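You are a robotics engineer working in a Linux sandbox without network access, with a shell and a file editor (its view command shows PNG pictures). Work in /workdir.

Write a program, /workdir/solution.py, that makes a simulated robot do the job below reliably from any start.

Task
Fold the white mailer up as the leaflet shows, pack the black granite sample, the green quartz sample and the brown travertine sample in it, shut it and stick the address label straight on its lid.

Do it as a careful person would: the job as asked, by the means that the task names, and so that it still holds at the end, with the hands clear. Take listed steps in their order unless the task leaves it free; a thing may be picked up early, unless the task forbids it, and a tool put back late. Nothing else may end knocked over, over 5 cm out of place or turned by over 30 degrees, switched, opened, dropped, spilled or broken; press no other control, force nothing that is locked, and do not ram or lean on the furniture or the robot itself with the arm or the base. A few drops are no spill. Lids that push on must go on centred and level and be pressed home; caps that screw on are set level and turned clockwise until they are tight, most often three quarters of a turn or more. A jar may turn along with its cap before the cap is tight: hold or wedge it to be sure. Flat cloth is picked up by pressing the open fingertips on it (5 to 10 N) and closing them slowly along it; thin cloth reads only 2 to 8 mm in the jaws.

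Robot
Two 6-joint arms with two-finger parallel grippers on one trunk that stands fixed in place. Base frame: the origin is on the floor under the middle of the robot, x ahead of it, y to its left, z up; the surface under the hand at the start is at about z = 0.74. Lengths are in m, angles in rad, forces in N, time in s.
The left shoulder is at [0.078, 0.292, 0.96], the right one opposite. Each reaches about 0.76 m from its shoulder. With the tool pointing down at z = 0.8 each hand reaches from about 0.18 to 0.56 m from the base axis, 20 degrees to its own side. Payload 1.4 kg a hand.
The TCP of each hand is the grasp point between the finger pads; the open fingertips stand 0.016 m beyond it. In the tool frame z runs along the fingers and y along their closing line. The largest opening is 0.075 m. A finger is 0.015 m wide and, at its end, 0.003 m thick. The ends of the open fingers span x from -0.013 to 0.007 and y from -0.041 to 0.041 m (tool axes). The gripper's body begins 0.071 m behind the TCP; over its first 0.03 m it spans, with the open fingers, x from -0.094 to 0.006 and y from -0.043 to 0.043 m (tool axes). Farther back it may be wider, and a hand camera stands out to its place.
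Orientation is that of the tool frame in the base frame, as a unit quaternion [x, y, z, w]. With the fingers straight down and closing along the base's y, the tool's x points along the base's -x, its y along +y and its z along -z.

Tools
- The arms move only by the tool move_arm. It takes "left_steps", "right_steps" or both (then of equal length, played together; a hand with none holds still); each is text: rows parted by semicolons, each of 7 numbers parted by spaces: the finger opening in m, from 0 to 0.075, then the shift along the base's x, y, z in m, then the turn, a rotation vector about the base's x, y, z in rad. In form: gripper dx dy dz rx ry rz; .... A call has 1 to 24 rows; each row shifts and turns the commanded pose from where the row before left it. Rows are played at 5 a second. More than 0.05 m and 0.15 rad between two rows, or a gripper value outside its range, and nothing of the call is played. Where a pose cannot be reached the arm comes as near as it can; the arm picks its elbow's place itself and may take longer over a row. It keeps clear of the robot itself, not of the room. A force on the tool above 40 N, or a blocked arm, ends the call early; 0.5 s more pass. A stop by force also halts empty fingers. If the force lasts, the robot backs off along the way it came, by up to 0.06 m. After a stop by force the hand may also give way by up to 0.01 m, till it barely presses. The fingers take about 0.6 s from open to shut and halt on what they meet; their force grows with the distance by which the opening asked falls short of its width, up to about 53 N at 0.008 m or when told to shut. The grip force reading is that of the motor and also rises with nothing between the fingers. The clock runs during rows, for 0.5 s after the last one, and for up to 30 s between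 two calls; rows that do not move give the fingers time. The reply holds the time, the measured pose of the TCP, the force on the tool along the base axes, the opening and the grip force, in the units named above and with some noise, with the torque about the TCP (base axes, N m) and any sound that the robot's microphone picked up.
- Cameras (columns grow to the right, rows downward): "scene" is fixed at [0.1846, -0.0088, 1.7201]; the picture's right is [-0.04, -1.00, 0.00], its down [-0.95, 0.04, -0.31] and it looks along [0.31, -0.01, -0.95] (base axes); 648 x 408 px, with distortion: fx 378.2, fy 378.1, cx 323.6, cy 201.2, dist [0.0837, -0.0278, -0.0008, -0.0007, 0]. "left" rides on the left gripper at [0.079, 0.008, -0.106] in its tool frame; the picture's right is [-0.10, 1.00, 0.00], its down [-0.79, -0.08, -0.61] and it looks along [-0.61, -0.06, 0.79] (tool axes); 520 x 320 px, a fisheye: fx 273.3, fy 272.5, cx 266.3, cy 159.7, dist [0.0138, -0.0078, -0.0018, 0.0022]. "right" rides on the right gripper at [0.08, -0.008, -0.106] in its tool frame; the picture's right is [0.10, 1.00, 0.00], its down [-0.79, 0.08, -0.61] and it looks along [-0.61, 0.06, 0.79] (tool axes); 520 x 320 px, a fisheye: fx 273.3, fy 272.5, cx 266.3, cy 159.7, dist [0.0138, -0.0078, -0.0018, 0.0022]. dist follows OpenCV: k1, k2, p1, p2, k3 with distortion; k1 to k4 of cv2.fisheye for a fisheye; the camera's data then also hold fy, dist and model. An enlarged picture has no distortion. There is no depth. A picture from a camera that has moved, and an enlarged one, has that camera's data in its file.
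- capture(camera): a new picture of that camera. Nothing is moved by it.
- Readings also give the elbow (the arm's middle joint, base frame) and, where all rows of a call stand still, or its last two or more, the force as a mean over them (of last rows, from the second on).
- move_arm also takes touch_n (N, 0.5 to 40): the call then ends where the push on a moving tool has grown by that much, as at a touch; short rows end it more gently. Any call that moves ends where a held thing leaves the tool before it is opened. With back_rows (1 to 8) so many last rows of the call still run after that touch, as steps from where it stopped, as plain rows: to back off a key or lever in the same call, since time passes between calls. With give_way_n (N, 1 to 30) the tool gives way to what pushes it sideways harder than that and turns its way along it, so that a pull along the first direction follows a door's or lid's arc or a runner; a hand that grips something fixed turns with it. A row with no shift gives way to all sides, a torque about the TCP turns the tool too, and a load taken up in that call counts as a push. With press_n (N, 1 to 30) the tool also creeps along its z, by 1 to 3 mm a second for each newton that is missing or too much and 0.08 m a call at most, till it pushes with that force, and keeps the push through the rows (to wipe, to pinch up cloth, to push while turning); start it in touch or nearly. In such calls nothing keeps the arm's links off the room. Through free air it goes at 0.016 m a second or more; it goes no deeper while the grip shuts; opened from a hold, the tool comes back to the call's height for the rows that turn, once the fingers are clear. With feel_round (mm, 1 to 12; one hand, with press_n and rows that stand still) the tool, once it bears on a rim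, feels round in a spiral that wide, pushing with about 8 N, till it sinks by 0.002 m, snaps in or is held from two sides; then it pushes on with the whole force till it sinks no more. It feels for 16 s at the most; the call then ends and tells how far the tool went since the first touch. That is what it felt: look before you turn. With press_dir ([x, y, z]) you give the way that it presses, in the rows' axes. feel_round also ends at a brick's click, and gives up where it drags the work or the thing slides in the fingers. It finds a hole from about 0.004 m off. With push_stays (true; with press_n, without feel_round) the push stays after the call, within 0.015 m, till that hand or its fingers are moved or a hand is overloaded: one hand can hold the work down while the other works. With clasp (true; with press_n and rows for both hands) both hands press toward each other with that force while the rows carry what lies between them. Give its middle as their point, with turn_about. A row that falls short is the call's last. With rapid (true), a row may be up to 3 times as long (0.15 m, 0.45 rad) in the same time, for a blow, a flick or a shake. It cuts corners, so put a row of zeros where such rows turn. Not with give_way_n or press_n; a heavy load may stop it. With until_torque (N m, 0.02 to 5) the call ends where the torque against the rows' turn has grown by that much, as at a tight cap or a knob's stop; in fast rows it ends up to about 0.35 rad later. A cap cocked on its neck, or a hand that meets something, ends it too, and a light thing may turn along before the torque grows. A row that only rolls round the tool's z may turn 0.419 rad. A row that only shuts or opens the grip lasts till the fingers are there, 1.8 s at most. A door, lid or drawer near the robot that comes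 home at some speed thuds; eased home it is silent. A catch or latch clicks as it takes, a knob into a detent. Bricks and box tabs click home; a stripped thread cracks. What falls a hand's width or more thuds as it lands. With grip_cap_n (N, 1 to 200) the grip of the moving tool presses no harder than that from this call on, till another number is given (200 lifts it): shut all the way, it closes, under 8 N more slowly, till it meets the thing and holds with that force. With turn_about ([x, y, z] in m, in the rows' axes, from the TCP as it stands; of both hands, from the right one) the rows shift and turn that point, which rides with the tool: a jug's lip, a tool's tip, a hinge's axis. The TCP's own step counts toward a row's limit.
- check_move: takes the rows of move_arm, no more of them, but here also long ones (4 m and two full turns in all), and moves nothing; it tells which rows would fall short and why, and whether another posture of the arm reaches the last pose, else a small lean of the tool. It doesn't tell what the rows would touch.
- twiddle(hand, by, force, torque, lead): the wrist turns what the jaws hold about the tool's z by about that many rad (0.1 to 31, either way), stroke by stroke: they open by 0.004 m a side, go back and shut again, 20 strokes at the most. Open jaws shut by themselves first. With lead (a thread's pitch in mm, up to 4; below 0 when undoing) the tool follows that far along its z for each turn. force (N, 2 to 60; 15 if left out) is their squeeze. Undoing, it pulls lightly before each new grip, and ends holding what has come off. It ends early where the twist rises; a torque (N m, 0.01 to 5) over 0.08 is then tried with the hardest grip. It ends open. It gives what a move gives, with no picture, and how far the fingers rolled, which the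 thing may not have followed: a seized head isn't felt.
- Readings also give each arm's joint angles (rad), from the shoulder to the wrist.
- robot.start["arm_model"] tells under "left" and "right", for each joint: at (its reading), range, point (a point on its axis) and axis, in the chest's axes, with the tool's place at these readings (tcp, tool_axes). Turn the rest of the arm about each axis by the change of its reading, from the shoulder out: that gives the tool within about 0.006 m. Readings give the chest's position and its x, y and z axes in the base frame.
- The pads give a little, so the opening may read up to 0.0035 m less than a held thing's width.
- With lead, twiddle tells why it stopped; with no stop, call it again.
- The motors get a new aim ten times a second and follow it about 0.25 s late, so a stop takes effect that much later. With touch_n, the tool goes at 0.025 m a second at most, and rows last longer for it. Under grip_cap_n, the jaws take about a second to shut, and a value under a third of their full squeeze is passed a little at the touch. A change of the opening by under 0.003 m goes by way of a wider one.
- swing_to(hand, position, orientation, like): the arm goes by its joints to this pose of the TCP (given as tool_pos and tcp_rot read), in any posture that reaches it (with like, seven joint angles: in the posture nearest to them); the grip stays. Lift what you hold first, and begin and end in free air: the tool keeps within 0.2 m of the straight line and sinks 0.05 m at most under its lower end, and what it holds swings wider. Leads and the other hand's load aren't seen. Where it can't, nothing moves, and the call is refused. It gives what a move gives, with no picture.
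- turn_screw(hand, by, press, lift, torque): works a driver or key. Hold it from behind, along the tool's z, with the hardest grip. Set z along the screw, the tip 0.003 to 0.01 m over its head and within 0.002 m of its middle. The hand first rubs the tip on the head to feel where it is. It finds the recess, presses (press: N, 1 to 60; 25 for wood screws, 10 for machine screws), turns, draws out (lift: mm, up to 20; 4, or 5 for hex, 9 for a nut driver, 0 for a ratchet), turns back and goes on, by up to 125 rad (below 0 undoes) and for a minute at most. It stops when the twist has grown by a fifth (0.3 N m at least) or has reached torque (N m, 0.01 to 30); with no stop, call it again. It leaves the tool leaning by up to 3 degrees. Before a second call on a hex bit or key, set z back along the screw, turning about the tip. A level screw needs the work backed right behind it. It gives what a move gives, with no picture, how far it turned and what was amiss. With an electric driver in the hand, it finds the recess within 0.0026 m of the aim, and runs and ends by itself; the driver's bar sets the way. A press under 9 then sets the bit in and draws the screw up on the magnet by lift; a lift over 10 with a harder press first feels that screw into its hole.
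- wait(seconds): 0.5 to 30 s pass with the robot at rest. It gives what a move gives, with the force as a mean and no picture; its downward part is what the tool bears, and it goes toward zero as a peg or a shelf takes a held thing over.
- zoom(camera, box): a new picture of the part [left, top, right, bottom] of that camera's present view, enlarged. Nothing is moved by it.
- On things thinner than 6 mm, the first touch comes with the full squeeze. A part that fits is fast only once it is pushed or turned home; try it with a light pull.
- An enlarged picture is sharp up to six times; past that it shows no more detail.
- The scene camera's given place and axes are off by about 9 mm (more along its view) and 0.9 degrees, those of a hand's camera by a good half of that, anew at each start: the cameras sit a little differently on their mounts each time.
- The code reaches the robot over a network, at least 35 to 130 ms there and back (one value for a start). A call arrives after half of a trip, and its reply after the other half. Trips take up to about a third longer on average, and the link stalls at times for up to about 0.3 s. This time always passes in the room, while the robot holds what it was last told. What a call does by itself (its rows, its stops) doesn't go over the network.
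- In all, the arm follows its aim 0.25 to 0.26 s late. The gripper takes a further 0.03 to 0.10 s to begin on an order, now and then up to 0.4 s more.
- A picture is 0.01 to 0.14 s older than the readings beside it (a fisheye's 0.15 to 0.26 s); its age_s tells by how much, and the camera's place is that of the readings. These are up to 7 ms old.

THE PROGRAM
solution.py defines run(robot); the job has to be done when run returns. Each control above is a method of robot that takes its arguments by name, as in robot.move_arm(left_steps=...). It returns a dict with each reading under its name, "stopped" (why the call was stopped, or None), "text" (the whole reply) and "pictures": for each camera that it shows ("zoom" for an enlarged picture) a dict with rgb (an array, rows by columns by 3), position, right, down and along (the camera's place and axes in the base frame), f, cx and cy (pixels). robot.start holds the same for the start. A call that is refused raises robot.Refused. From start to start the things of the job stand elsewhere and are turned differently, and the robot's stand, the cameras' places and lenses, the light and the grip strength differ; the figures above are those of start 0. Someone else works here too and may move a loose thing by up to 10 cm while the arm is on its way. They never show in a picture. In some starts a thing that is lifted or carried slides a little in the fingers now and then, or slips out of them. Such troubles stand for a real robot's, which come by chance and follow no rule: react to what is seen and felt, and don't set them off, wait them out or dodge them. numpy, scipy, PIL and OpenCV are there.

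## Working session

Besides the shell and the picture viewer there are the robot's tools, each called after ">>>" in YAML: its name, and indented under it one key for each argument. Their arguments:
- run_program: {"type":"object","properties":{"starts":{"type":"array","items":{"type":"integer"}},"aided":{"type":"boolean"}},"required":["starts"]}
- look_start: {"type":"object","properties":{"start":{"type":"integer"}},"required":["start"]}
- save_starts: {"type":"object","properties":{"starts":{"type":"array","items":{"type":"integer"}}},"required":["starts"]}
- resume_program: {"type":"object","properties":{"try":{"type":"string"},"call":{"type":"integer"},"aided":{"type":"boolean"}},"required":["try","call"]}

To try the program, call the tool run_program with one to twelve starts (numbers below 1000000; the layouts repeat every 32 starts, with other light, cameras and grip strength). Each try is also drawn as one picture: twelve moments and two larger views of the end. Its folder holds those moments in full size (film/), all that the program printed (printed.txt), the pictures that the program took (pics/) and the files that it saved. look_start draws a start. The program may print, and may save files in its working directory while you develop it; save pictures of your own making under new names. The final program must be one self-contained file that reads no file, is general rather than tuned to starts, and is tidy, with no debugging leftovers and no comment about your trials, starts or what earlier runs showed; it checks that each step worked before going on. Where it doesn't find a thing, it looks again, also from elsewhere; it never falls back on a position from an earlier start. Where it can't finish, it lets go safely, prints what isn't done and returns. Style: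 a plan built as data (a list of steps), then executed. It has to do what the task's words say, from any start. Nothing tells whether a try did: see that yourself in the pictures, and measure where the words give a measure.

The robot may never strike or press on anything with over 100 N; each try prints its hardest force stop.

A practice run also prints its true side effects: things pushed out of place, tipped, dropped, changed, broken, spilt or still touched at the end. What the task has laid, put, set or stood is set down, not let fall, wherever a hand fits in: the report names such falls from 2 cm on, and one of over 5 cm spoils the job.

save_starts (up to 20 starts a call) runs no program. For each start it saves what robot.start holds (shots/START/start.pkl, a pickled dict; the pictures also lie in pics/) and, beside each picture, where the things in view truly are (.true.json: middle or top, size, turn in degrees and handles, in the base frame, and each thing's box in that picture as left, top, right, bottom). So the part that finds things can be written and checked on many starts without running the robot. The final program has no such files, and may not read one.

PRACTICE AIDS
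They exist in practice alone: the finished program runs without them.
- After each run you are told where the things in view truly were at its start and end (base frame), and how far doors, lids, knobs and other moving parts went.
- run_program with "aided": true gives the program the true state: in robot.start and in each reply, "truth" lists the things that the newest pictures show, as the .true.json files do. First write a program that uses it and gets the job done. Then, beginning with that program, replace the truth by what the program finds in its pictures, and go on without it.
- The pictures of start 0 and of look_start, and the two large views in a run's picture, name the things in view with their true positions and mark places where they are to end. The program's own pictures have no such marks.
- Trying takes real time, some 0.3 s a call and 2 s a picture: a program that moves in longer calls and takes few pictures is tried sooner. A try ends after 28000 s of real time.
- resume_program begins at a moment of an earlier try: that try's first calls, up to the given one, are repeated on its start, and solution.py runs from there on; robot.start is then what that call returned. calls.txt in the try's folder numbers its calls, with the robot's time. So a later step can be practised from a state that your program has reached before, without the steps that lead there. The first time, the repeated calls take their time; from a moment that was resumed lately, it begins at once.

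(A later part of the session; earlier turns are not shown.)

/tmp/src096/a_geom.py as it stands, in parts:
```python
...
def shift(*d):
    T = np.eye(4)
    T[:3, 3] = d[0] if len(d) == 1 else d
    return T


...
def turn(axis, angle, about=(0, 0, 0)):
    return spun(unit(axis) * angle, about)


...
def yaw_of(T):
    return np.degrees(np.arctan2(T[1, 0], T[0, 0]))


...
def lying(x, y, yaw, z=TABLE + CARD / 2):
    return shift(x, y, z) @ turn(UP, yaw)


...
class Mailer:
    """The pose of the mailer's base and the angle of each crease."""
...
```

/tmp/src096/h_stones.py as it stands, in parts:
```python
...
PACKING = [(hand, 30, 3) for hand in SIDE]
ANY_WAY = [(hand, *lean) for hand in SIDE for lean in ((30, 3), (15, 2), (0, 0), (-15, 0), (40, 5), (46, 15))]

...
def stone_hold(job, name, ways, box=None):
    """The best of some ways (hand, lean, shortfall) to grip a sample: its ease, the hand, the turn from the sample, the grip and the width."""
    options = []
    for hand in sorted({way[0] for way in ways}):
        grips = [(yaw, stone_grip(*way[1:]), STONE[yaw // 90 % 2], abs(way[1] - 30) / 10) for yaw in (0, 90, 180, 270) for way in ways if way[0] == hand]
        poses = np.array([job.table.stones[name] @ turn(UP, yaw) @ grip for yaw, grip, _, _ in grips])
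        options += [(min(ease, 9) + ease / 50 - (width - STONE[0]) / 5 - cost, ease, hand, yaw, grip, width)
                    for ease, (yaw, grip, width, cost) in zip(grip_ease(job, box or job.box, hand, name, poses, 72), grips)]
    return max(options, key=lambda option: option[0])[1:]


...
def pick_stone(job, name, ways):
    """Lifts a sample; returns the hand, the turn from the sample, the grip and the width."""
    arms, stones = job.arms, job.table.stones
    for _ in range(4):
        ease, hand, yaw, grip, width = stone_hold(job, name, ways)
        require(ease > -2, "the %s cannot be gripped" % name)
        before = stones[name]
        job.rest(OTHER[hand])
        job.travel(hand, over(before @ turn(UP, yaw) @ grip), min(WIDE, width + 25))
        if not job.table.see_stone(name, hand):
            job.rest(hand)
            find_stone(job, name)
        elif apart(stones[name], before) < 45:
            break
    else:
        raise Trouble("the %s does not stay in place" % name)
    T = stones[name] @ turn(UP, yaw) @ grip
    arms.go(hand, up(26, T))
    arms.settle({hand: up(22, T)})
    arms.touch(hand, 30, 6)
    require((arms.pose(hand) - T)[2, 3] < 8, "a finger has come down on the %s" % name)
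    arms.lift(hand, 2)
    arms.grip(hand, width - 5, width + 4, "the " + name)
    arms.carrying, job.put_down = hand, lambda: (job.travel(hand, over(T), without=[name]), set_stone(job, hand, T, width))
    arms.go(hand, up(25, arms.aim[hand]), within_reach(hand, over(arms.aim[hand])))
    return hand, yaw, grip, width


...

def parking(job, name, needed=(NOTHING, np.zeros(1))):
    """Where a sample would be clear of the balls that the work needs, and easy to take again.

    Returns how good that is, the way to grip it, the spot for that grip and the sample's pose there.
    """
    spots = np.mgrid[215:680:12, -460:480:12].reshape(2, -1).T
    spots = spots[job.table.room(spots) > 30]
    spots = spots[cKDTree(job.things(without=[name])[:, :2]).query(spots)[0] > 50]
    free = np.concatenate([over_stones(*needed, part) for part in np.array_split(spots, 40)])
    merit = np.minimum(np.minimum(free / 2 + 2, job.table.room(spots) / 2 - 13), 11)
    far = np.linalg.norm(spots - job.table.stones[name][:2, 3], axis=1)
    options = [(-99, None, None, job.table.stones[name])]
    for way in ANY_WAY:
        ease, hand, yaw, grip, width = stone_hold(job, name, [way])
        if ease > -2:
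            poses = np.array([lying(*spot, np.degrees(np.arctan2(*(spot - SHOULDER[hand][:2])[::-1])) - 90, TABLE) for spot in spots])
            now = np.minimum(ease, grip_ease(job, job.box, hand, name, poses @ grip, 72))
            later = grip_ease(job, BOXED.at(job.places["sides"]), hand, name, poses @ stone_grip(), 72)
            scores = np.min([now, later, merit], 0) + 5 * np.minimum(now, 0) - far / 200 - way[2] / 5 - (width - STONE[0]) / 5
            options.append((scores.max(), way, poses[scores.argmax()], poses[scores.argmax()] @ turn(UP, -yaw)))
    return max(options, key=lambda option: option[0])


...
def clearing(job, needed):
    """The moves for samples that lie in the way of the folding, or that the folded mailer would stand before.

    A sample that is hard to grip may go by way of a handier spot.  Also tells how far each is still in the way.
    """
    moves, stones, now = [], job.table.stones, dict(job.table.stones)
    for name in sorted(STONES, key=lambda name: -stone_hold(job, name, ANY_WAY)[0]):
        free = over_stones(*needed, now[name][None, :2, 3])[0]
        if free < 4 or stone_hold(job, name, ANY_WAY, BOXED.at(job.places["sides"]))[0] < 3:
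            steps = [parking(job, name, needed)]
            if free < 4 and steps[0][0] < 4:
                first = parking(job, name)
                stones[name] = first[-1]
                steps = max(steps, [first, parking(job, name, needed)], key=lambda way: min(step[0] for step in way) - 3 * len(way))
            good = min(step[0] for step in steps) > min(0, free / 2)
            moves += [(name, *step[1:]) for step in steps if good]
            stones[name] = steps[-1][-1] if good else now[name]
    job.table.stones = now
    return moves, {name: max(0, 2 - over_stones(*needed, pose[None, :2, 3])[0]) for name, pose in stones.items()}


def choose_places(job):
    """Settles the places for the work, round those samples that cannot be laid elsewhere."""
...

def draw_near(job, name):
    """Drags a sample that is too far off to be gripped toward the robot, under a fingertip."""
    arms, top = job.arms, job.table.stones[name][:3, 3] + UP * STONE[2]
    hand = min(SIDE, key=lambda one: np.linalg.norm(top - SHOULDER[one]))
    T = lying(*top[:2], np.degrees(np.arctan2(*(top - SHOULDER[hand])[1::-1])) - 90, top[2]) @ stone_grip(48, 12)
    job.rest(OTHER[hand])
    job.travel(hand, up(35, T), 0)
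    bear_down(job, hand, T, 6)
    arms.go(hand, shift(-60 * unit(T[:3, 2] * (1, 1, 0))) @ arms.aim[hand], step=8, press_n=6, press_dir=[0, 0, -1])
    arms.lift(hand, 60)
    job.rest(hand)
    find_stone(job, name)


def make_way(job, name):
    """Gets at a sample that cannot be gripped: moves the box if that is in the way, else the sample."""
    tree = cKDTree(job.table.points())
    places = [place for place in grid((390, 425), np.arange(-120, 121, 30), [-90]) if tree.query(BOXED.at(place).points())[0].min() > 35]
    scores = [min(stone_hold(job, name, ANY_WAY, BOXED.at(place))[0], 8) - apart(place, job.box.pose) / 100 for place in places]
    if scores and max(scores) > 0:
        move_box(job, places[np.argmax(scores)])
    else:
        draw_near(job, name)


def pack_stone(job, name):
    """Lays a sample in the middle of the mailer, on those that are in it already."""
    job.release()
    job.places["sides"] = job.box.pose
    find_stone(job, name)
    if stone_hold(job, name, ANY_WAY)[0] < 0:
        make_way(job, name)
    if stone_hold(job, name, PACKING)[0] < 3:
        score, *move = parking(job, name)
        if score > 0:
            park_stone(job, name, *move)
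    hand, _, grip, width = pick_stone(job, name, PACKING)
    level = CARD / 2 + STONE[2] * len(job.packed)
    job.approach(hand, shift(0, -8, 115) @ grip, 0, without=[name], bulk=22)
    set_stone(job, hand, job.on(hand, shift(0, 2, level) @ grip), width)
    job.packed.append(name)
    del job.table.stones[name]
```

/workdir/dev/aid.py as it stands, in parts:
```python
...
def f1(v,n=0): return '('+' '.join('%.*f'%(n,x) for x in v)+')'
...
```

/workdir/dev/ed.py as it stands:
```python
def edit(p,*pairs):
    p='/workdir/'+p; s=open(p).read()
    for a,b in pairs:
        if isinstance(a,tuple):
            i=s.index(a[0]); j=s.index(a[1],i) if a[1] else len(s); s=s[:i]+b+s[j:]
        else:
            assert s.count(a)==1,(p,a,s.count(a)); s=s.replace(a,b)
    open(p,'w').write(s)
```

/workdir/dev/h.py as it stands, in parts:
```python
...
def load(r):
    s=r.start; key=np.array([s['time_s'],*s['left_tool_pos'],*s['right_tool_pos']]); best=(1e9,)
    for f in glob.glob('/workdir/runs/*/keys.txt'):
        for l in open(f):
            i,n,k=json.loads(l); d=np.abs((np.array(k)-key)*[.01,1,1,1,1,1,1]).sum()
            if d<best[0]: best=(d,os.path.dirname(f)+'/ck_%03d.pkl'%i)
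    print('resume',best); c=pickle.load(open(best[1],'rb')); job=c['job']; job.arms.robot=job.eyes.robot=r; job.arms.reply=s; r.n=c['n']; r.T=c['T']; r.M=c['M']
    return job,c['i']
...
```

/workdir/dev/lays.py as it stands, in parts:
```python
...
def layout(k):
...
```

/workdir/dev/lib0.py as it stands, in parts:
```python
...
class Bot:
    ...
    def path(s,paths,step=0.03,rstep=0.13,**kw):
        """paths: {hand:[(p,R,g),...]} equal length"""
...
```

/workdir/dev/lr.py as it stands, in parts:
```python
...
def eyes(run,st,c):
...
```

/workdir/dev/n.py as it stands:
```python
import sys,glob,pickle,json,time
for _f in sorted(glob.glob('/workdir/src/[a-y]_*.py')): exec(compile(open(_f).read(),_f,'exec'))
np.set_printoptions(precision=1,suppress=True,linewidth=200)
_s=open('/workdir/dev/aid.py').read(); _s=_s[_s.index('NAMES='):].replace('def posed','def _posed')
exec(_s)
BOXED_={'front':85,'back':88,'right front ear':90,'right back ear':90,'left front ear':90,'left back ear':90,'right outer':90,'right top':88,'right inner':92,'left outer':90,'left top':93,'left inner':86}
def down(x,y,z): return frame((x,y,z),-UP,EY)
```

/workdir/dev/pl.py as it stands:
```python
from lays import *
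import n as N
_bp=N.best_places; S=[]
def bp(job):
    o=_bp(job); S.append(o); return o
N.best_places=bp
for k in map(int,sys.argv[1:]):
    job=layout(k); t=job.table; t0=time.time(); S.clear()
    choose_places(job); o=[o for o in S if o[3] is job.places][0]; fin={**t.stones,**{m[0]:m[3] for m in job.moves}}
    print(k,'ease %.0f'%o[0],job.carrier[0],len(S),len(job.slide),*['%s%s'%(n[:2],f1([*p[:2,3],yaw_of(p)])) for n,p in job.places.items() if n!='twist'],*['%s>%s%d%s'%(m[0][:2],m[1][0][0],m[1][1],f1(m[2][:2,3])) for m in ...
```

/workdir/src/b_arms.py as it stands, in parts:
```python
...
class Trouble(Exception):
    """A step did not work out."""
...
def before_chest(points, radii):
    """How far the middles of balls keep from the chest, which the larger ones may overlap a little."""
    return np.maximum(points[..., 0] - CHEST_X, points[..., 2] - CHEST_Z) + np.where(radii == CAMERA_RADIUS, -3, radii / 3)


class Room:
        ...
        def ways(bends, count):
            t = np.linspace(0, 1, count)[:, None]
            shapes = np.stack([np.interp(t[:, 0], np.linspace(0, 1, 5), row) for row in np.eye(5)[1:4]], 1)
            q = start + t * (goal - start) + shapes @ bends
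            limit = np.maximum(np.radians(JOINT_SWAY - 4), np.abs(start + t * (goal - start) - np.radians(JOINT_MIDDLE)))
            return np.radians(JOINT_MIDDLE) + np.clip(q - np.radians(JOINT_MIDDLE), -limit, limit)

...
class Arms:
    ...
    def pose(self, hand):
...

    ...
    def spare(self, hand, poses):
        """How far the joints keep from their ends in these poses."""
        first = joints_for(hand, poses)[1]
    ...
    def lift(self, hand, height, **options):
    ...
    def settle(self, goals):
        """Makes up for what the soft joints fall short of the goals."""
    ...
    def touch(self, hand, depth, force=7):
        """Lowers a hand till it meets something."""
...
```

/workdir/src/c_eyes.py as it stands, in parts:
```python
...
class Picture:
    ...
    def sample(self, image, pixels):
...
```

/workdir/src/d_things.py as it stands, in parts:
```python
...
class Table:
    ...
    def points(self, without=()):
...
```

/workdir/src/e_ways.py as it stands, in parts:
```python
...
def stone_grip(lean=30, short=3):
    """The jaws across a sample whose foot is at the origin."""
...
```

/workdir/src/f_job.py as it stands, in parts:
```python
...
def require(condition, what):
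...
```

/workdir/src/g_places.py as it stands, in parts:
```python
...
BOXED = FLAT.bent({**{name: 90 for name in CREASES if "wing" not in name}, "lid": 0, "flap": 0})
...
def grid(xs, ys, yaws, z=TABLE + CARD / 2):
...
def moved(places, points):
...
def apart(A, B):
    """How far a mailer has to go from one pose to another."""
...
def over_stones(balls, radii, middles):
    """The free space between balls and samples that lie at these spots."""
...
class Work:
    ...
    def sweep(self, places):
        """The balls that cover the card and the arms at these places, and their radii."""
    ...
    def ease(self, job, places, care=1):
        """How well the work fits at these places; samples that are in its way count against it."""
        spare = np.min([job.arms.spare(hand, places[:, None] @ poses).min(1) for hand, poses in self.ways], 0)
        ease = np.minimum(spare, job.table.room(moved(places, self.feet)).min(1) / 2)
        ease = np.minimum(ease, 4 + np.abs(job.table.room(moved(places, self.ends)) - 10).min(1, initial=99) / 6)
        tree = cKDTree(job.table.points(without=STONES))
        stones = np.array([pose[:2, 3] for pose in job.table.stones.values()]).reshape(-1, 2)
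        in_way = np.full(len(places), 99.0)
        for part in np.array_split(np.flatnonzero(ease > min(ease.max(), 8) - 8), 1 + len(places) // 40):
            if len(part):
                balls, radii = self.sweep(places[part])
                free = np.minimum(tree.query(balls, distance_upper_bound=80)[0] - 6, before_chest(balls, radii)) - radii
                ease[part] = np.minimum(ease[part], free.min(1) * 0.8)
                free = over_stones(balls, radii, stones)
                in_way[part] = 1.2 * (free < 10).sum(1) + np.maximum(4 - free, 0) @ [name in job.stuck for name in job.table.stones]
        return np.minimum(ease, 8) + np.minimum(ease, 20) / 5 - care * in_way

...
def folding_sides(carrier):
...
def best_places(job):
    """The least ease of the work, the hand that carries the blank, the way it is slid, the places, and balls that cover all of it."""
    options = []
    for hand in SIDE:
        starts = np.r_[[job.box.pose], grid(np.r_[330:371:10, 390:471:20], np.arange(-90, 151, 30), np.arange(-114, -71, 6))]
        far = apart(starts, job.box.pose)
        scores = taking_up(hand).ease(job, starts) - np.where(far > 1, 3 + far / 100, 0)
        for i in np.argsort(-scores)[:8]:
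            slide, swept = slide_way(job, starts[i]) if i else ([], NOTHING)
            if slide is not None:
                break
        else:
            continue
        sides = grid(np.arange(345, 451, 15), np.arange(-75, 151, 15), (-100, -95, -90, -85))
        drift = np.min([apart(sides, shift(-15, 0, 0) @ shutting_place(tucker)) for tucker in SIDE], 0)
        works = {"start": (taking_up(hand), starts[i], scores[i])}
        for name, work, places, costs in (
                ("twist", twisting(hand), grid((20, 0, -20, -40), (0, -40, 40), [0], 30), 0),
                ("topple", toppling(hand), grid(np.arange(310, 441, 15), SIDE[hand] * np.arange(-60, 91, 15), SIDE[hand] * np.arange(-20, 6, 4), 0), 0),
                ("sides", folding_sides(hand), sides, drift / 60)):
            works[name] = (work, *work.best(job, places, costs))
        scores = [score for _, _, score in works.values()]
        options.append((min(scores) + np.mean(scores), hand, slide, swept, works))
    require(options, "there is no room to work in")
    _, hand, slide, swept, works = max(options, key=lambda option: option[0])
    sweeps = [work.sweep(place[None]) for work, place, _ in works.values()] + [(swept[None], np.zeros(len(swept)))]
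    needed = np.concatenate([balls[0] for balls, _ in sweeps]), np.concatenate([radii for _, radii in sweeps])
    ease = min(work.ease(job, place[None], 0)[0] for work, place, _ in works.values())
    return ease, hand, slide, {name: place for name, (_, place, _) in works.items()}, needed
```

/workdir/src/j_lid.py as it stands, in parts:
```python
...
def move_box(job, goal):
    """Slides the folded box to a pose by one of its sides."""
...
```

View /workdir/shots/6/pics/000_scene.png

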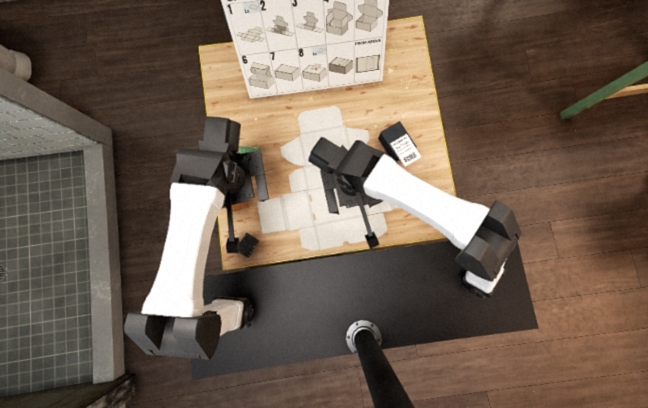

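```bash
cd /workdir/dev; cat > /tmp/p6.py <<'EOF'
import sys; sys.path.insert(0,'/workdir/dev')
from lays import *
import n as N
job=pickle.load(open('/workdir/runs/096_start70/ck_040.pkl','rb'))['job']
job.eyes.box=Mailer(lying(330,6,-88)); job.stuck=[]
print(f1(job.arms.errors[L],1))
for w in ANY_WAY[:6]+[(L,-25,0),(L,-8,0),(L,-20,0)]:
    print(w,[ (n[:2],f1([stone_hold(job,n,[w])[0]]),stone_hold(job,n,[w])[2]) for n in STONES])
_pk=N.parking
def pk(job,name,*a):
    o=_pk(job,name,*a); print('  park',name[:2],len(a),'%.1f'%o[0],o[1],o[2] is not None and f1(o[2][:2,3])); return o
N.parking=pk
_bp=N.best_places
def bp(job):
    o=_bp(job); print('best',o[0],o[1],{k:f1([*p[:2,3],yaw_of(p)]) for k,p in o[3].items()}); return o
N.best_places=bp
_cl=N.clearing
def cl(job,needed):
    o=_cl(job,needed); print('  clear',[(m[0][:2],m[1]) for m in o[0]],o[1]); return o
N.clearing=cl
choose_places(job)
EOF
python3 /tmp/p6.py
```

```text
(-0.2 -0.4 0.8 -6.4 0.2 -1.5 -11.4 -2.1 0.2 0.3 -0.4 -0.0)
('left', 30, 3) [('bl', '(-27)', 90), ('gr', '(18)', 180), ('br', '(15)', 180)]
('left', 15, 2) [('bl', '(-14)', 90), ('gr', '(19)', 180), ('br', '(27)', 180)]
('left', 0, 0) [('bl', '(-2)', 270), ('gr', '(19)', 0), ('br', '(36)', 180)]
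('left', -15, 0) [('bl', '(16)', 180), ('gr', '(19)', 0), ('br', '(37)', 0)]
('left', 40, 5) [('bl', '(-35)', 90), ('gr', '(14)', 180), ('br', '(6)', 180)]
('left', 46, 15) [('bl', '(-40)', 90), ('gr', '(9)', 180), ('br', '(-2)', 180)]
('left', -25, 0) [('bl', '(3)', 180), ('gr', '(18)', 0), ('br', '(34)', 0)]
('left', -8, 0) [('bl', '(10)', 270), ('gr', '(19)', 0), ('br', '(38)', 0)]
('left', -20, 0) [('bl', '(9)', 180), ('gr', '(19)', 0), ('br', '(36)', 0)]
best -10.44450574211119 left {'start': '(350 -30 -90)', 'twist': '(20 0 0)', 'topple': '(310 -30 4)', 'sides': '(360 105 -85)'}
  park bl 1 -32.1 ('left', -15, 0) (299 332)
  park bl 0 -32.1 ('left', -15, 0) (299 332)
  park bl 1 4.7 ('left', 15, 2) (575 320)
  park br 1 9.3 ('left', 30, 3) (587 308)
  clear [('br', ('left', 30, 3))] {'green quartz sample': 0, 'brown travertine sample': 0, 'black granite sample': np.float64(10.479152747214698)}
best -13.662775206622408 left {'start': '(350 -30 -90)', 'twist': '(20 0 0)', 'topple': '(310 -30 4)', 'sides': '(345 -75 -90)'}
  clear [] {'green quartz sample': 0, 'brown travertine sample': 0, 'black granite sample': 0}
```

```bash
cd /workdir/dev; cat > /tmp/p7.py <<'EOF'
import sys; sys.path.insert(0,'/workdir/dev')
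from lays import *
job=pickle.load(open('/workdir/runs/096_start70/ck_040.pkl','rb'))['job']; t=job.table
print(f1(job.arms.errors[R],1))
for hand in SIDE:
  w=folding_sides(hand)
  P=grid(np.arange(330,451,15),np.arange(-75,211,15),(-105,-100,-95,-90,-85,-80))
  SP=[job.arms.spare(h,P[:,None]@p) for h,p in w.ways]; spare=np.min([s.min(1) for s in SP],0)
  room=t.room(moved(P,w.feet)).min(1)/2
  tree=cKDTree(t.points(without=STONES)); fr=[];ch=[];wh=[];wc=[]
  for part in np.array_split(np.arange(len(P)),40):
    b,r=w.sweep(P[part]); x=(tree.query(b,distance_upper_bound=80)[0]-6-r); fr+=list(x.min(1)); wh+=list(x.argmin(1)); x=(before_chest(b,r)-r); ch+=list(x.min(1)); wc+=list(x.argmin(1))
  E=np.min([spare,room,fr,ch],0); n0=len(w.ways[0][1])
  def nm(i):
    i-=len(w.card)
    if i<0: return 'card'
    p,b=divmod(i,len(RADII)); return '%s%d/b%d'%('LR'[p>=n0],p-n0*(p>=n0),b)
  for i in np.argsort(-E)[:7]: print(hand,f1([*P[i,:2,3],yaw_of(P[i])]),f1([spare[i],fr[i],ch[i]]),[(s[i].argmin(),int(s[i].min())) for s in SP],nm(wh[i]),nm(wc[i]))
EOF
python3 /tmp/p7.py | sed 's/np.int64//g'
```

```text
(-0.9 0.1 0.3 1.4 1.0 -4.2 12.2 2.7 -2.2 -0.2 -0.1 -0.2)Traceback (most recent call last):
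  File "/tmp/p7.py", line 18, in <module>
    for i in np.argsort(-E)[:7]: print(hand,f1([*P[i,:2,3],yaw_of(P[i])]),f1([spare[i],fr[i],ch[i]]),[(s[i].argmin(),int(s[i].min())) for s in SP],nm(wh[i]),nm(wc[i]))
                                                                                                                                                   ~~^^^^^^^
  File "/tmp/p7.py", line 17, in nm
    p,b=divmod(i,len(RADII)); return '%s%d/b%d'%('LR'[p>=n0],p-n0*(p>=n0),b)
                                                 ~~~~^^^^^^^
TypeError: string indices must be integers, not 'numpy.bool'
```

```bash
cd /workdir/dev; sed -i "s/'LR'\[p>=n0\]/'LR'[int(p>=n0)]/" /tmp/p7.py; python3 /tmp/p7.py | sed 's/np.int64//g'
```

```text
(-0.9 0.1 0.3 1.4 1.0 -4.2 12.2 2.7 -2.2 -0.2 -0.1 -0.2)
left (390 150 -80) (-2 -0 6) [((26), -2), ((7), 0)] R16/b15 L9/b28
left (375 120 -85) (-2 -5 9) [((26), -2), ((2), 21)] R16/b14 L9/b28
left (360 135 -85) (-4 7 -6) [((26), -4), ((2), 18)] R16/b16 L9/b28
left (360 120 -85) (-1 -0 -6) [((26), 0), ((2), 19)] R16/b14 L9/b28
left (375 135 -85) (-6 1 9) [((26), -5), ((2), 19)] R16/b14 L9/b28
left (345 105 -90) (-3 -4 -6) [((26), -3), ((6), 12)] R12/b19 R6/b28
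left (345 120 -90) (-7 9 -6) [((26), -6), ((6), 10)] R12/b19 R6/b28
right (375 195 -90) (2 6 20) [((23), 2), ((21), 2)] R24/b24 L6/b28
right (360 195 -90) (1 11 5) [((23), 1), ((6), 3)] R24/b24 R6/b28
right (375 195 -85) (0 2 9) [((23), 8), ((21), 0)] R24/b24 L9/b28
right (375 180 -95) (-1 -1 9) [((23), 0), ((6), 0)] R24/b24 R9/b28
right (360 180 -90) (5 -2 5) [((23), 4), ((6), 5)] R24/b24 L6/b28
right (390 195 -90) (-2 0 35) [((7), 2), ((21), -1)] R24/b24 R6/b28
right (360 210 -90) (-2 21 5) [((23), -2), ((21), 0)] R24/b29 L6/b28
```

```bash
cd /workdir/dev; cat > /tmp/e2.py <<'EOF'
import sys; sys.path.insert(0,'/workdir/dev')
from ed import edit
edit('src/g_places.py',
("""                ease[part] = np.minimum(ease[part], free.min(1) * 0.8)
""","""                ease[part] = np.min([ease[part], 0.8 * free.min(1), 2 * free.min(1) + 6], 0)
"""),
("""np.arange(-75, 151, 15), (-100, -95, -90, -85))""","""np.arange(-150, 211, 15), (-100, -95, -90, -85, -80))"""))
edit('src/h_stones.py',
("""    for name in sorted(STONES, key=lambda name: -stone_hold(job, name, ANY_WAY)[0]):
        free = over_stones(*needed, now[name][None, :2, 3])[0]
        if free < 4 or stone_hold(job, name, ANY_WAY, BOXED.at(job.places["sides"]))[0] < 3:
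""","""    for name in 2 * sorted(STONES, key=lambda name: -stone_hold(job, name, PACKING)[0]):
        free = over_stones(*needed, now[name][None, :2, 3])[0]
        if stones[name] is now[name] and (free < 4 or stone_hold(job, name, ANY_WAY, BOXED.at(job.places["sides"]))[0] < 3):
"""),
("""(40, 5), (46, 15))]""","""(40, 5), (46, 10), (50, 14))]"""),
("""        grips = [(yaw, stone_grip(*way[1:]), STONE[yaw // 90 % 2], abs(way[1] - 30) / 10) for yaw in (0, 90, 180, 270) for way in ways if way[0] == hand]
        poses = np.array([job.table.stones[name] @ turn(UP, yaw) @ grip for yaw, grip, _, _ in grips])
""","""        grips = [(yaw + skew, stone_grip(lean, short), STONE[yaw // 90 % 2], (abs(lean - 30) + abs(skew) / 2) / 10) for yaw in (0, 90, 180, 270)
                 for one, lean, short in ways if one == hand for skew in ((0, -9, 9, -18, 18) if lean > 45 else (0,))]
        poses = np.array([job.table.stones[name] @ turn(UP, yaw) @ grip for yaw, grip, _, _ in grips])
"""),
(("    arms.go(hand, up(26, T))\n","    arms.lift(hand, 2)"),"""    for aside in (0, 5, -5):
        arms.go(hand, up(28, T @ shift(0, aside, 0)))
        arms.settle({hand: up(24, T @ shift(0, aside, 0))})
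        arms.touch(hand, 32, 6)
        if (arms.pose(hand) - T)[2, 3] < STONE[2] - 3:
            break
    else:
        raise Trouble("a finger comes down on the %s" % name)
"""),
(("def draw_near(job, name):","def make_way"),""),
(("def make_way(job, name):","def pack_stone"),'''def make_way(job, name):
    """Moves the box if it stands before a sample."""
    tree = cKDTree(job.table.points())
    places = [place for place in grid((390, 425), np.arange(-120, 121, 30), [-90]) if tree.query(BOXED.at(place).points())[0].min() > 35]
    scores = [min(stone_hold(job, name, ANY_WAY, BOXED.at(place))[0], 8) - apart(place, job.box.pose) / 100 for place in places]
    if scores and max(scores) > stone_hold(job, name, ANY_WAY)[0] + 1:
        move_box(job, places[np.argmax(scores)])


'''))
EOF
python3 /tmp/e2.py; python3 /tmp/p6.py | tail -12; python3 pl.py 0 1 2 3 4 5 6 7 > /tmp/pa.txt & python3 pl.py 8 9 10 11 12 13 14 15 > /tmp/pb.txt; wait; cat /tmp/pa.txt /tmp/pb.txt
cat > /tmp/p1.py <<'EOF'
import sys; sys.path.insert(0,'/workdir/dev')
from lays import *
job=layout(1); print({k[:5]:f1([*v[:2,3],yaw_of(v)]) for k,v in job.table.stones.items()})
for w in ANY_WAY[3:7]:
    print(w,[ (n[:2],f1([stone_hold(job,n,[w])[0]]),stone_hold(job,n,[w])[2]) for n in STONES])
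EOF
python3 /tmp/p1.py
```

```text
('left', 0, 0) [('bl', '(-2)', 270), ('gr', '(19)', 0), ('br', '(36)', 180)]
('left', -15, 0) [('bl', '(16)', 180), ('gr', '(19)', 0), ('br', '(37)', 0)]
('left', 40, 5) [('bl', '(-35)', 90), ('gr', '(14)', 180), ('br', '(6)', 180)]
('left', 46, 10) [('bl', '(-19)', 288), ('gr', '(10)', 180), ('br', '(10)', 189)]
('left', -25, 0) [('bl', '(3)', 180), ('gr', '(18)', 0), ('br', '(34)', 0)]
('left', -8, 0) [('bl', '(10)', 270), ('gr', '(19)', 0), ('br', '(38)', 0)]
('left', -20, 0) [('bl', '(9)', 180), ('gr', '(19)', 0), ('br', '(36)', 0)]
best 0.4406833282353796 right {'start': '(370 150 -96)', 'twist': '(20 -40 0)', 'topple': '(310 15 -8)', 'sides': '(375 195 -90)'}
  park gr 1 9.8 ('left', 30, 3) (623 308)
  park br 1 5.1 ('right', 50, 14) (659 -244)
  park bl 1 5.7 ('right', 46, 10) (539 -304)
  clear [('gr', ('left', 30, 3)), ('br', ('right', 50, 14)), ('bl', ('right', 46, 10))] {'green quartz sample': 0, 'brown travertine sample': 0, 'black granite sample': 0}
0 ease 8 r 1 0 st(411 -19 -103) to(340 -30 -16) si(435 60 -90) gr>l30(659 236) bl>r50(527 -316) free (18 17 36) 2s
1 ease 10 l 1 0 st(440 -80 -91) to(310 15 16) si(405 -45 -90) bl>l30(623 212) free (25 9 54) 4s
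2 ease 6 r 1 2 st(330 150 -84) to(310 30 0) si(375 120 -95) gr>l30(599 368) br>l0(491 380) bl>l30(263 -220) free (19 21 15) 10s
3 ease 10 r 1 0 st(435 -4 -99) to(340 -30 -16) si(390 -45 -95) bl>l0(359 260) free (23 7 22) 5s
4 ease 2 l 1 2 st(350 -30 -90) to(310 -15 4) si(375 135 -85) gr>l15(551 308) bl>l15(563 392) free (8 3 56) 13s
5 ease 10 l 1 2 st(370 -60 -90) to(310 15 16) si(390 45 -90) br>l30(599 176) gr>l30(623 260) bl>r40(455 -340) free (19 21 28) 10s
6 ease -3 l 1 2 st(360 -30 -90) to(310 -15 4) si(375 135 -85) br>l15(575 308) bl>r50(539 -304) free (99 16 20) 10s
7 ease 10 l 1 2 st(390 -30 -84) to(310 -30 0) si(390 -150 -95) br>l15(575 248) free (23 13 19) 5s
8 ease 10 l 1 2 st(370 -60 -90) to(385 30 12) si(405 45 -90) br>l30(659 272) bl>r40(635 -184) free (18 10 43) 9s
9 ease 11 r 1 2 st(410 60 -96) to(340 -30 -16) si(390 75 -90) gr>l30(599 344) bl>l30(623 260) free (22 28 28) 5s
10 ease 9 r 1 2 st(330 120 -84) to(310 30 0) si(375 120 -95) br>l30(623 320) gr>l30(263 -208) bl>l-15(359 344) bl>l0(479 380) free (9 24 18) 10s
11 ease 10 l 1 2 st(370 -60 -90) to(340 30 16) si(390 75 -85) gr>l30(623 176) bl>l15(575 332) free (5 39 44) 7s
12 ease 11 l 1 2 st(410 -90 -84) to(340 30 16) si(375 -105 -90) free (11 18 34) 3s
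13 ease 6 r 1 2 st(330 60 -84) to(325 45 4) si(375 165 -95) gr>l30(599 416) bl>l-15(347 404) bl>l30(659 248) free (21 24 20) 9s
14 ease 10 r 1 0 st(465 -46 -112) to(415 -60 -16) si(390 -30 -90) bl>l30(635 272) free (74 24 9) 4s
15 ease 10 l 1 2 st(410 -90 -84) to(325 0 8) si(405 -45 -90) gr>l15(551 248) bl>l30(635 212) br>l30(371 272) free (33 20 7) 7s
{'black': '(380 201 -114)', 'green': '(598 92 153)', 'brown': '(731 86 -79)'}
('left', -15, 0) [('bl', '(17)', 0), ('gr', '(-28)', 0), ('br', '(-42)', 180)]
('left', 40, 5) [('bl', '(22)', 0), ('gr', '(43)', 90), ('br', '(-29)', 0)]
('left', 46, 10) [('bl', '(14)', 0), ('gr', '(33)', 90), ('br', '(-8)', -18)]
('left', 50, 14) [('bl', '(9)', 0), ('gr', '(26)', 90), ('br', '(-2)', -18)]
```

```bash
cd /workdir/dev; cat > /tmp/e3.py <<'EOF'
import sys; sys.path.insert(0,'/workdir/dev')
from ed import edit
edit('src/h_stones.py',
("""        require(ease > -2, "the""","""        require(ease > -5, "the"""),
("""        if ease > -2:
""","""        if ease > -5:
"""),
("""- far / 200 - way[2] / 5 - (width - STONE[0]) / 5
""","""- far / 200 - daring(way) - (width - STONE[0]) / 5
"""),
("""def parking(job""","""def daring(way):
    return max(way[2] / 5, (way[1] - 30) / 2.5)


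def parking(job"""),
("""            good = min(step[0] for step in steps) > min(0, free / 2)
""","""            good = all(way and score + daring(way) > min(0, free / 2) + 1 for score, way, _, _ in steps)
"""),
("""    if stone_hold(job, name, PACKING)[0] < 3:
        score, *move = parking(job, name)
        if score > 0:
""","""    ease = stone_hold(job, name, PACKING)[0]
    if ease < 3:
        score, *move = parking(job, name)
        if score > np.clip(8 * ease, -90, 0):
"""))
EOF
python3 /tmp/e3.py; python3 /tmp/p6.py | tail -1; python3 pl.py 0 1 2 3 4 5 6 7 > /tmp/pa.txt & python3 pl.py 8 9 10 11 12 13 14 15 > /tmp/pb.txt; wait; cat /tmp/pa.txt /tmp/pb.txt
```

```text
  clear [('gr', ('left', 30, 3)), ('br', ('left', 15, 2)), ('bl', ('right', 46, 10))] {'green quartz sample': 0, 'brown travertine sample': 0, 'black granite sample': 0}
0 ease 8 r 2 0 st(411 -19 -103) to(340 -30 -16) si(435 60 -90) gr>l30(659 236) bl>l0(491 296) free (-0 17 36) 6s
1 ease 10 l 1 0 st(440 -80 -91) to(310 15 16) si(405 -45 -90) bl>l30(623 212) free (25 9 54) 4s
2 ease 6 r 1 2 st(330 150 -84) to(310 30 0) si(375 120 -95) gr>l30(599 368) br>l0(491 380) bl>l30(263 -220) free (19 21 15) 9s
3 ease 10 r 1 0 st(435 -4 -99) to(340 -30 -16) si(390 -45 -95) bl>l0(359 260) free (23 7 22) 4s
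4 ease 2 l 1 2 st(350 -30 -90) to(310 -15 4) si(375 135 -85) gr>l15(551 308) bl>l15(563 392) free (8 3 56) 12s
5 ease 10 l 1 2 st(370 -60 -90) to(310 15 16) si(390 45 -90) br>l30(599 176) gr>l30(623 260) bl>r40(455 -340) free (19 21 28) 8s
6 ease -3 l 1 2 st(360 -30 -90) to(310 -15 4) si(375 135 -85) br>l15(575 308) bl>l-15(359 308) bl>l30(611 224) free (78 16 20) 10s
7 ease 10 l 1 2 st(390 -30 -84) to(310 -30 0) si(390 -150 -95) br>l15(575 248) free (23 13 19) 5s
8 ease 10 l 1 2 st(370 -60 -90) to(385 30 12) si(405 45 -90) br>l30(659 272) bl>l30(263 -268) free (20 10 43) 10s
9 ease 11 r 1 2 st(410 60 -96) to(340 -30 -16) si(390 75 -90) gr>l30(599 344) bl>l30(623 260) free (22 28 28) 5s
10 ease 9 r 1 2 st(330 120 -84) to(310 30 0) si(375 120 -95) br>l30(623 320) gr>l30(263 -208) bl>l-15(359 344) bl>l0(479 380) free (9 24 18) 9s
11 ease 10 l 1 2 st(370 -60 -90) to(340 30 16) si(390 75 -85) gr>l30(623 176) bl>l15(575 332) free (5 39 44) 7s
12 ease 11 l 1 2 st(410 -90 -84) to(340 30 16) si(375 -105 -90) free (11 18 34) 3s
13 ease 6 r 1 2 st(330 60 -84) to(325 45 4) si(375 165 -95) gr>l30(599 416) bl>l-15(347 404) bl>l30(659 248) free (21 24 20) 7s
14 ease 10 r 1 0 st(465 -46 -112) to(415 -60 -16) si(390 -30 -90) bl>l30(635 272) free (74 24 9) 3s
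15 ease 10 l 1 2 st(410 -90 -84) to(325 0 8) si(405 -45 -90) gr>l15(551 248) bl>l30(635 212) br>l30(371 272) free (33 20 7) 6s
```

```bash
cd /workdir; cat dev/s083.py | head -70; tail -30 runs/083*/log.txt | cut -c1-200; ls runs/083*/ runs/083*/pics | head -60
```

```text
import sys; sys.path.insert(0,'/workdir/dev')
from s081 import *
def place(D,flip=-1,u=12):
    a=D.a; M=D.M(); B=M.pose@shift(u,0,73)
    T=PIN(B,-31,55,22,flip); a.go(R,T); a.settle({R:T}); lab(D,'over')
    for h in (40,30,20,12):
        a.follow({R:[PIN(B,-30,h,22,flip)]},slack=6); lab(D,str(h)); D.hand(R)
    things=M.points(); D.r.capture(camera='right')
    def P(v,h,g=0): return B@sided(L,tool((0,v,h),25,0,90))
    a.travel(L,P(24,30),things,30); a.settle({L:P(24,15)}); a.touch(L,35); D.hand(L,'touch'); print(f1((inverse(B)@a.pose(L))[:3,3])); a.press(L,8); lab(D,'held'); D.r.capture(camera='right')
    a.jaws(R,10); lab(D,'open'); a.go(R,shift(B[:3,1]*-10)@a.aim[R],step=3); lab(D,'-10'); D.hand(R); a.go(R,shift(B[:3,1]*-25)@a.aim[R],step=3); lab(D,'-35'); D.hand(R); D.r.capture(camera='right'); a.back_off(R,50)
    for v in (8,-8,-22):
        a.lift(L,12); a.settle({L:P(v,12)}); a.touch(L,30); a.press(L,8); lab(D,'dab %d'%v)
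    a.lift(L,60); lab(D,'done'); D.box(); D.r.capture(camera='right')
    over True (423 -78 848) box (18 -4 106) hand (6 9 32) -105.0 28 [0.829, 0.868] None
    40 True (423 -78 836) box (18 -4 94) hand (6 8 31) -105.0 28 [0.817, 0.854] None
 R (399 -67 855) d (0 0 0) (0 -0 -0) F (-1 0 2) g0.3
    30 True (426 -78 831) box (18 -1 90) hand (5 3 31) -104.0 18 [0.817, 0.844] None
 R (400 -67 845) d (0 0 0) (0 -0 0) F (-1 0 1) g0.3
    20 True (426 -79 825) box (19 -1 84) hand (6 -2 31) -104.0 9 [0.816, 0.834] None
 R (399 -67 834) d (0 0 0) (0 0 0) F (-0 -0 2) g0.3
    12 True (426 -79 821) box (19 -1 80) hand (6 -5 29) -104.0 4 [0.815, 0.827] None
 R (399 -67 828) d (0 0 0) (0 0 0) F (-0 0 1) g0.3
touch L (451 -77 824) d (0 0 0) (0 -0 0) F (-2 3 0) g30.0
(-0 23 9)
    held True (426 -79 821) box (19 -1 80) hand (6 -4 29) -104.0 3 [0.815, 0.827] None
    open True (425 -79 820) box (18 -3 78) hand (6 -0 29) -104.0 3 [0.815, 0.825] None
    -10 True (425 -79 818) box (18 -3 76) hand (6 -2 39) -104.0 2 [0.816, 0.821] None
 R (390 -66 830) d (1 -1 2) (-1 -1 -0) F (1 1 -1) g10.3
    -35 True (425 -79 816) box (18 -3 74) hand (5 -7 63) -104.0 3 [0.814, 0.818] None
 R (366 -61 832) d (2 -1 4) (-1 -1 -0) F (1 1 -0) g10.3
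    dab 8 True (425 -79 816) box (18 -3 74) hand (6 -14 113) -104.0 3 [0.814, 0.818] None
    dab -8 True (425 -79 816) box (18 -3 74) hand (6 -14 113) -104.0 3 [0.814, 0.818] None
    dab -22 True (425 -79 816) box (18 -2 74) hand (6 -14 113) -104.0 3 [0.814, 0.818] None
    done True (425 -79 816) box (18 -2 74) hand (6 -14 113) -104.0 3 [0.814, 0.818] None
    t=732 (431 -62 742) (-102 0 0) e1 back=88 flap=85 front=84 LBE=90? LFE=89 LI=87 LO=90 LT=93 LW=89 lid=94 RBE=90? RFE=89 RI=91 RO=90 RT=88 RW=89
runs/083_start12/:
calls.txt
film
film.png
log.txt
pics
printed.txt
solution.py

runs/083_start12/pics:
449_scene.json
449_scene.png
456_right.json
456_right.png
461_right.json
461_right.png
465_right.json
465_right.png
480_right.json
480_right.png
484_zoom.json
484_zoom.png
485_zoom.json
485_zoom.png
```

View /workdir/runs/083_start12/pics/484_zoom.png

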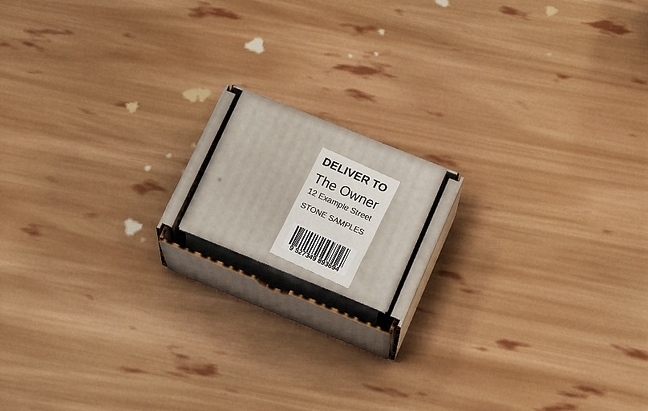

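View /workdir/runs/083_start12/pics/449_scene.png

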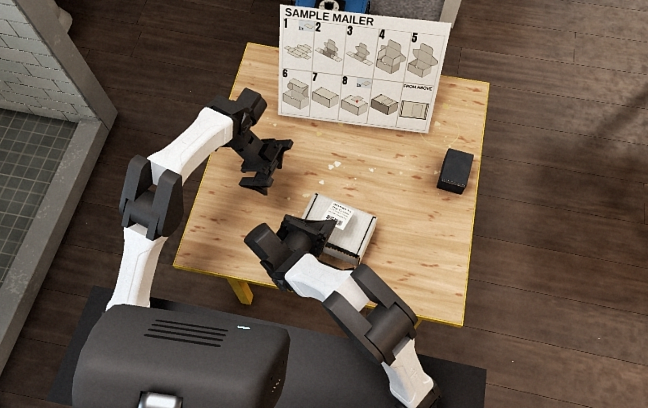

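```bash
cd /workdir; python3 - <<'EOF'
import json
for t in json.load(open('shots/12/pics/000_scene.true.json'))['things']:
    if 'label' in t['name'] or 'goal' in t['name'] or 'feeder' in t['name']: print(t)
EOF
sed -n 1,75p src/c_eyes.py
```

```text
{'name': 'address label', 'centre': [0.621, -0.328, 0.8], 'size': [0.056, 0.08, 0.0], 'yaw': -96.0, 'tilt': 0, 'foot_top_z': [0.8, 0.801], 'box': [440, 162, 469, 196]}


# ---------------------------------------------------------------- pictures

class Picture:
    """A camera's picture, with the pose it came with and the one it is believed to have."""

    def __init__(self, shot, camera="scene"):
        self.shot, self.camera = shot, camera
        self.pose = self.given = np.eye(4)
        self.given[:3] = np.column_stack([shot["right"], shot["down"], shot["along"], 1000 * np.array(shot["position"])])
        self.free = np.pad(np.full(np.array(shot["rgb"].shape[:2]) - 6, 255, np.uint8), 3)
        self.rgb = cv2.GaussianBlur(shot["rgb"].astype(np.float32), (0, 0), 0.7)
        logs = np.log(self.rgb + 12)
        self.layers = np.dstack([logs[..., 2] - logs[..., 0], logs[..., 2], self.rgb.max(2)])
        bright = self.rgb[..., 2] >= np.percentile(self.rgb[..., 2], 88)
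        self.white = min(np.median(self.layers[bright][:, 0]), -0.05)

    def pixels(self, points):
        """Where points appear."""
        shot, P = self.shot, apply(inverse(self.pose), points)
        k = np.r_[shot.get("dist", []), np.zeros(5)]
        if shot.get("model") == "fisheye":
            off = np.hypot(P[..., :1], P[..., 1:2]) + 1e-9
            angle = np.minimum(np.arctan2(off, P[..., 2:]), 1.4)
            xy = P[..., :2] / off * angle * np.polyval([*k[3::-1], 1], angle ** 2)
        else:
            xy = P[..., :2] / np.maximum(P[..., 2:], 1)
            square = np.minimum((xy ** 2).sum(-1, keepdims=True), 2)
            xy = xy * (np.polyval([k[4], k[1], k[0], 1], square) + 2 * xy @ k[[3, 2], None]) + square * k[[3, 2]]
        return xy * (shot["f"], shot.get("fy", shot["f"])) + (shot["cx"], shot["cy"])

    def blot(self, hand, balls):
        """Marks what the balls of an arm hide."""
        radii = RADII * (0.8 if hand == self.camera else 1.1)
        for part in HAND_PARTS if hand == self.camera else ():
            cv2.fillConvexPoly(self.free, cv2.convexHull(self.pixels(balls[part]).astype(np.int32)), 0)
        depths = apply(inverse(self.pose), balls)[:, 2]
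        distances = np.linalg.norm(balls - self.pose[:3, 3], axis=1)
        for pixel, radius, depth, distance in zip(self.pixels(balls), radii, depths, distances):
            if depth > radius + 15:
                cv2.circle(self.free, tuple(int(c) for c in pixel), int(self.shot["f"] * radius / distance), 0, -1)

    def shows(self, pixels):
        return self.sample(self.free, pixels) > 200

    def sample(self, image, pixels):
        spots = np.clip(pixels, -9, 9999).astype(np.float32).reshape(len(pixels), -1, 2)
        values = cv2.remap(image, spots, None, cv2.INTER_LINEAR, borderMode=cv2.BORDER_REPLICATE)
        return values.reshape(pixels.shape[:-1] + image.shape[2:])

    def edges_near(self, pixels, normals, reach, plain):
        """For each pixel the offsets along its normal and the strengths of the likeliest edges of a white face.

        A `plain` edge leads to something darker or more coloured, any other to more white card.
        """
        span = int(min(reach.max(), 60)) + 3
        offsets = np.arange(-span, span + 1.0)
        lines = pixels[:, None] + offsets[:, None] * normals[:, None]
        along = normals[:, None, ::-1] * (1, -1)
        tint, light, top = np.moveaxis(np.mean([self.sample(self.layers, lines + t * along) for t in (-3, -1, 1, 3)], 0), -1, 0)
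        drop = lambda values: np.roll(values, 1, 1) - np.roll(values, -1, 1)
        white = np.clip((tint - self.white + 0.32) / 0.12, 0, 1) * (top > 70)
        white = np.maximum(np.roll(white, 2, 1), np.roll(white, -2, 1) * ~plain[:, None])
        step = np.where(plain[:, None], np.maximum(drop(tint) / 0.1, 0) + np.maximum(drop(light) / 0.4, 0),
                        np.abs(drop(tint)) / 0.2 + np.abs(drop(light)) / 0.2)
        before, after = np.roll(step, 1, 1), np.roll(step, -1, 1)
        peaks = (step >= before) & (step > after) & (np.abs(offsets) <= np.minimum(reach, span - 3)[:, None])
        beside_black = np.minimum(np.roll(top, -3, 1), np.roll(top, -6, 1)) < 60
        strength = peaks * white * step ** 2 / (0.25 + step ** 2) * np.where(beside_black, 0.3, 1) * self.shows(lines)
        best = np.argsort(-strength, 1)[:, :5]
        exact = offsets + (after - before) / np.maximum(2 * (2 * step - before - after), 1e-6)
        return np.take_along_axis(exact, best, 1), np.take_along_axis(strength, best, 1)
```

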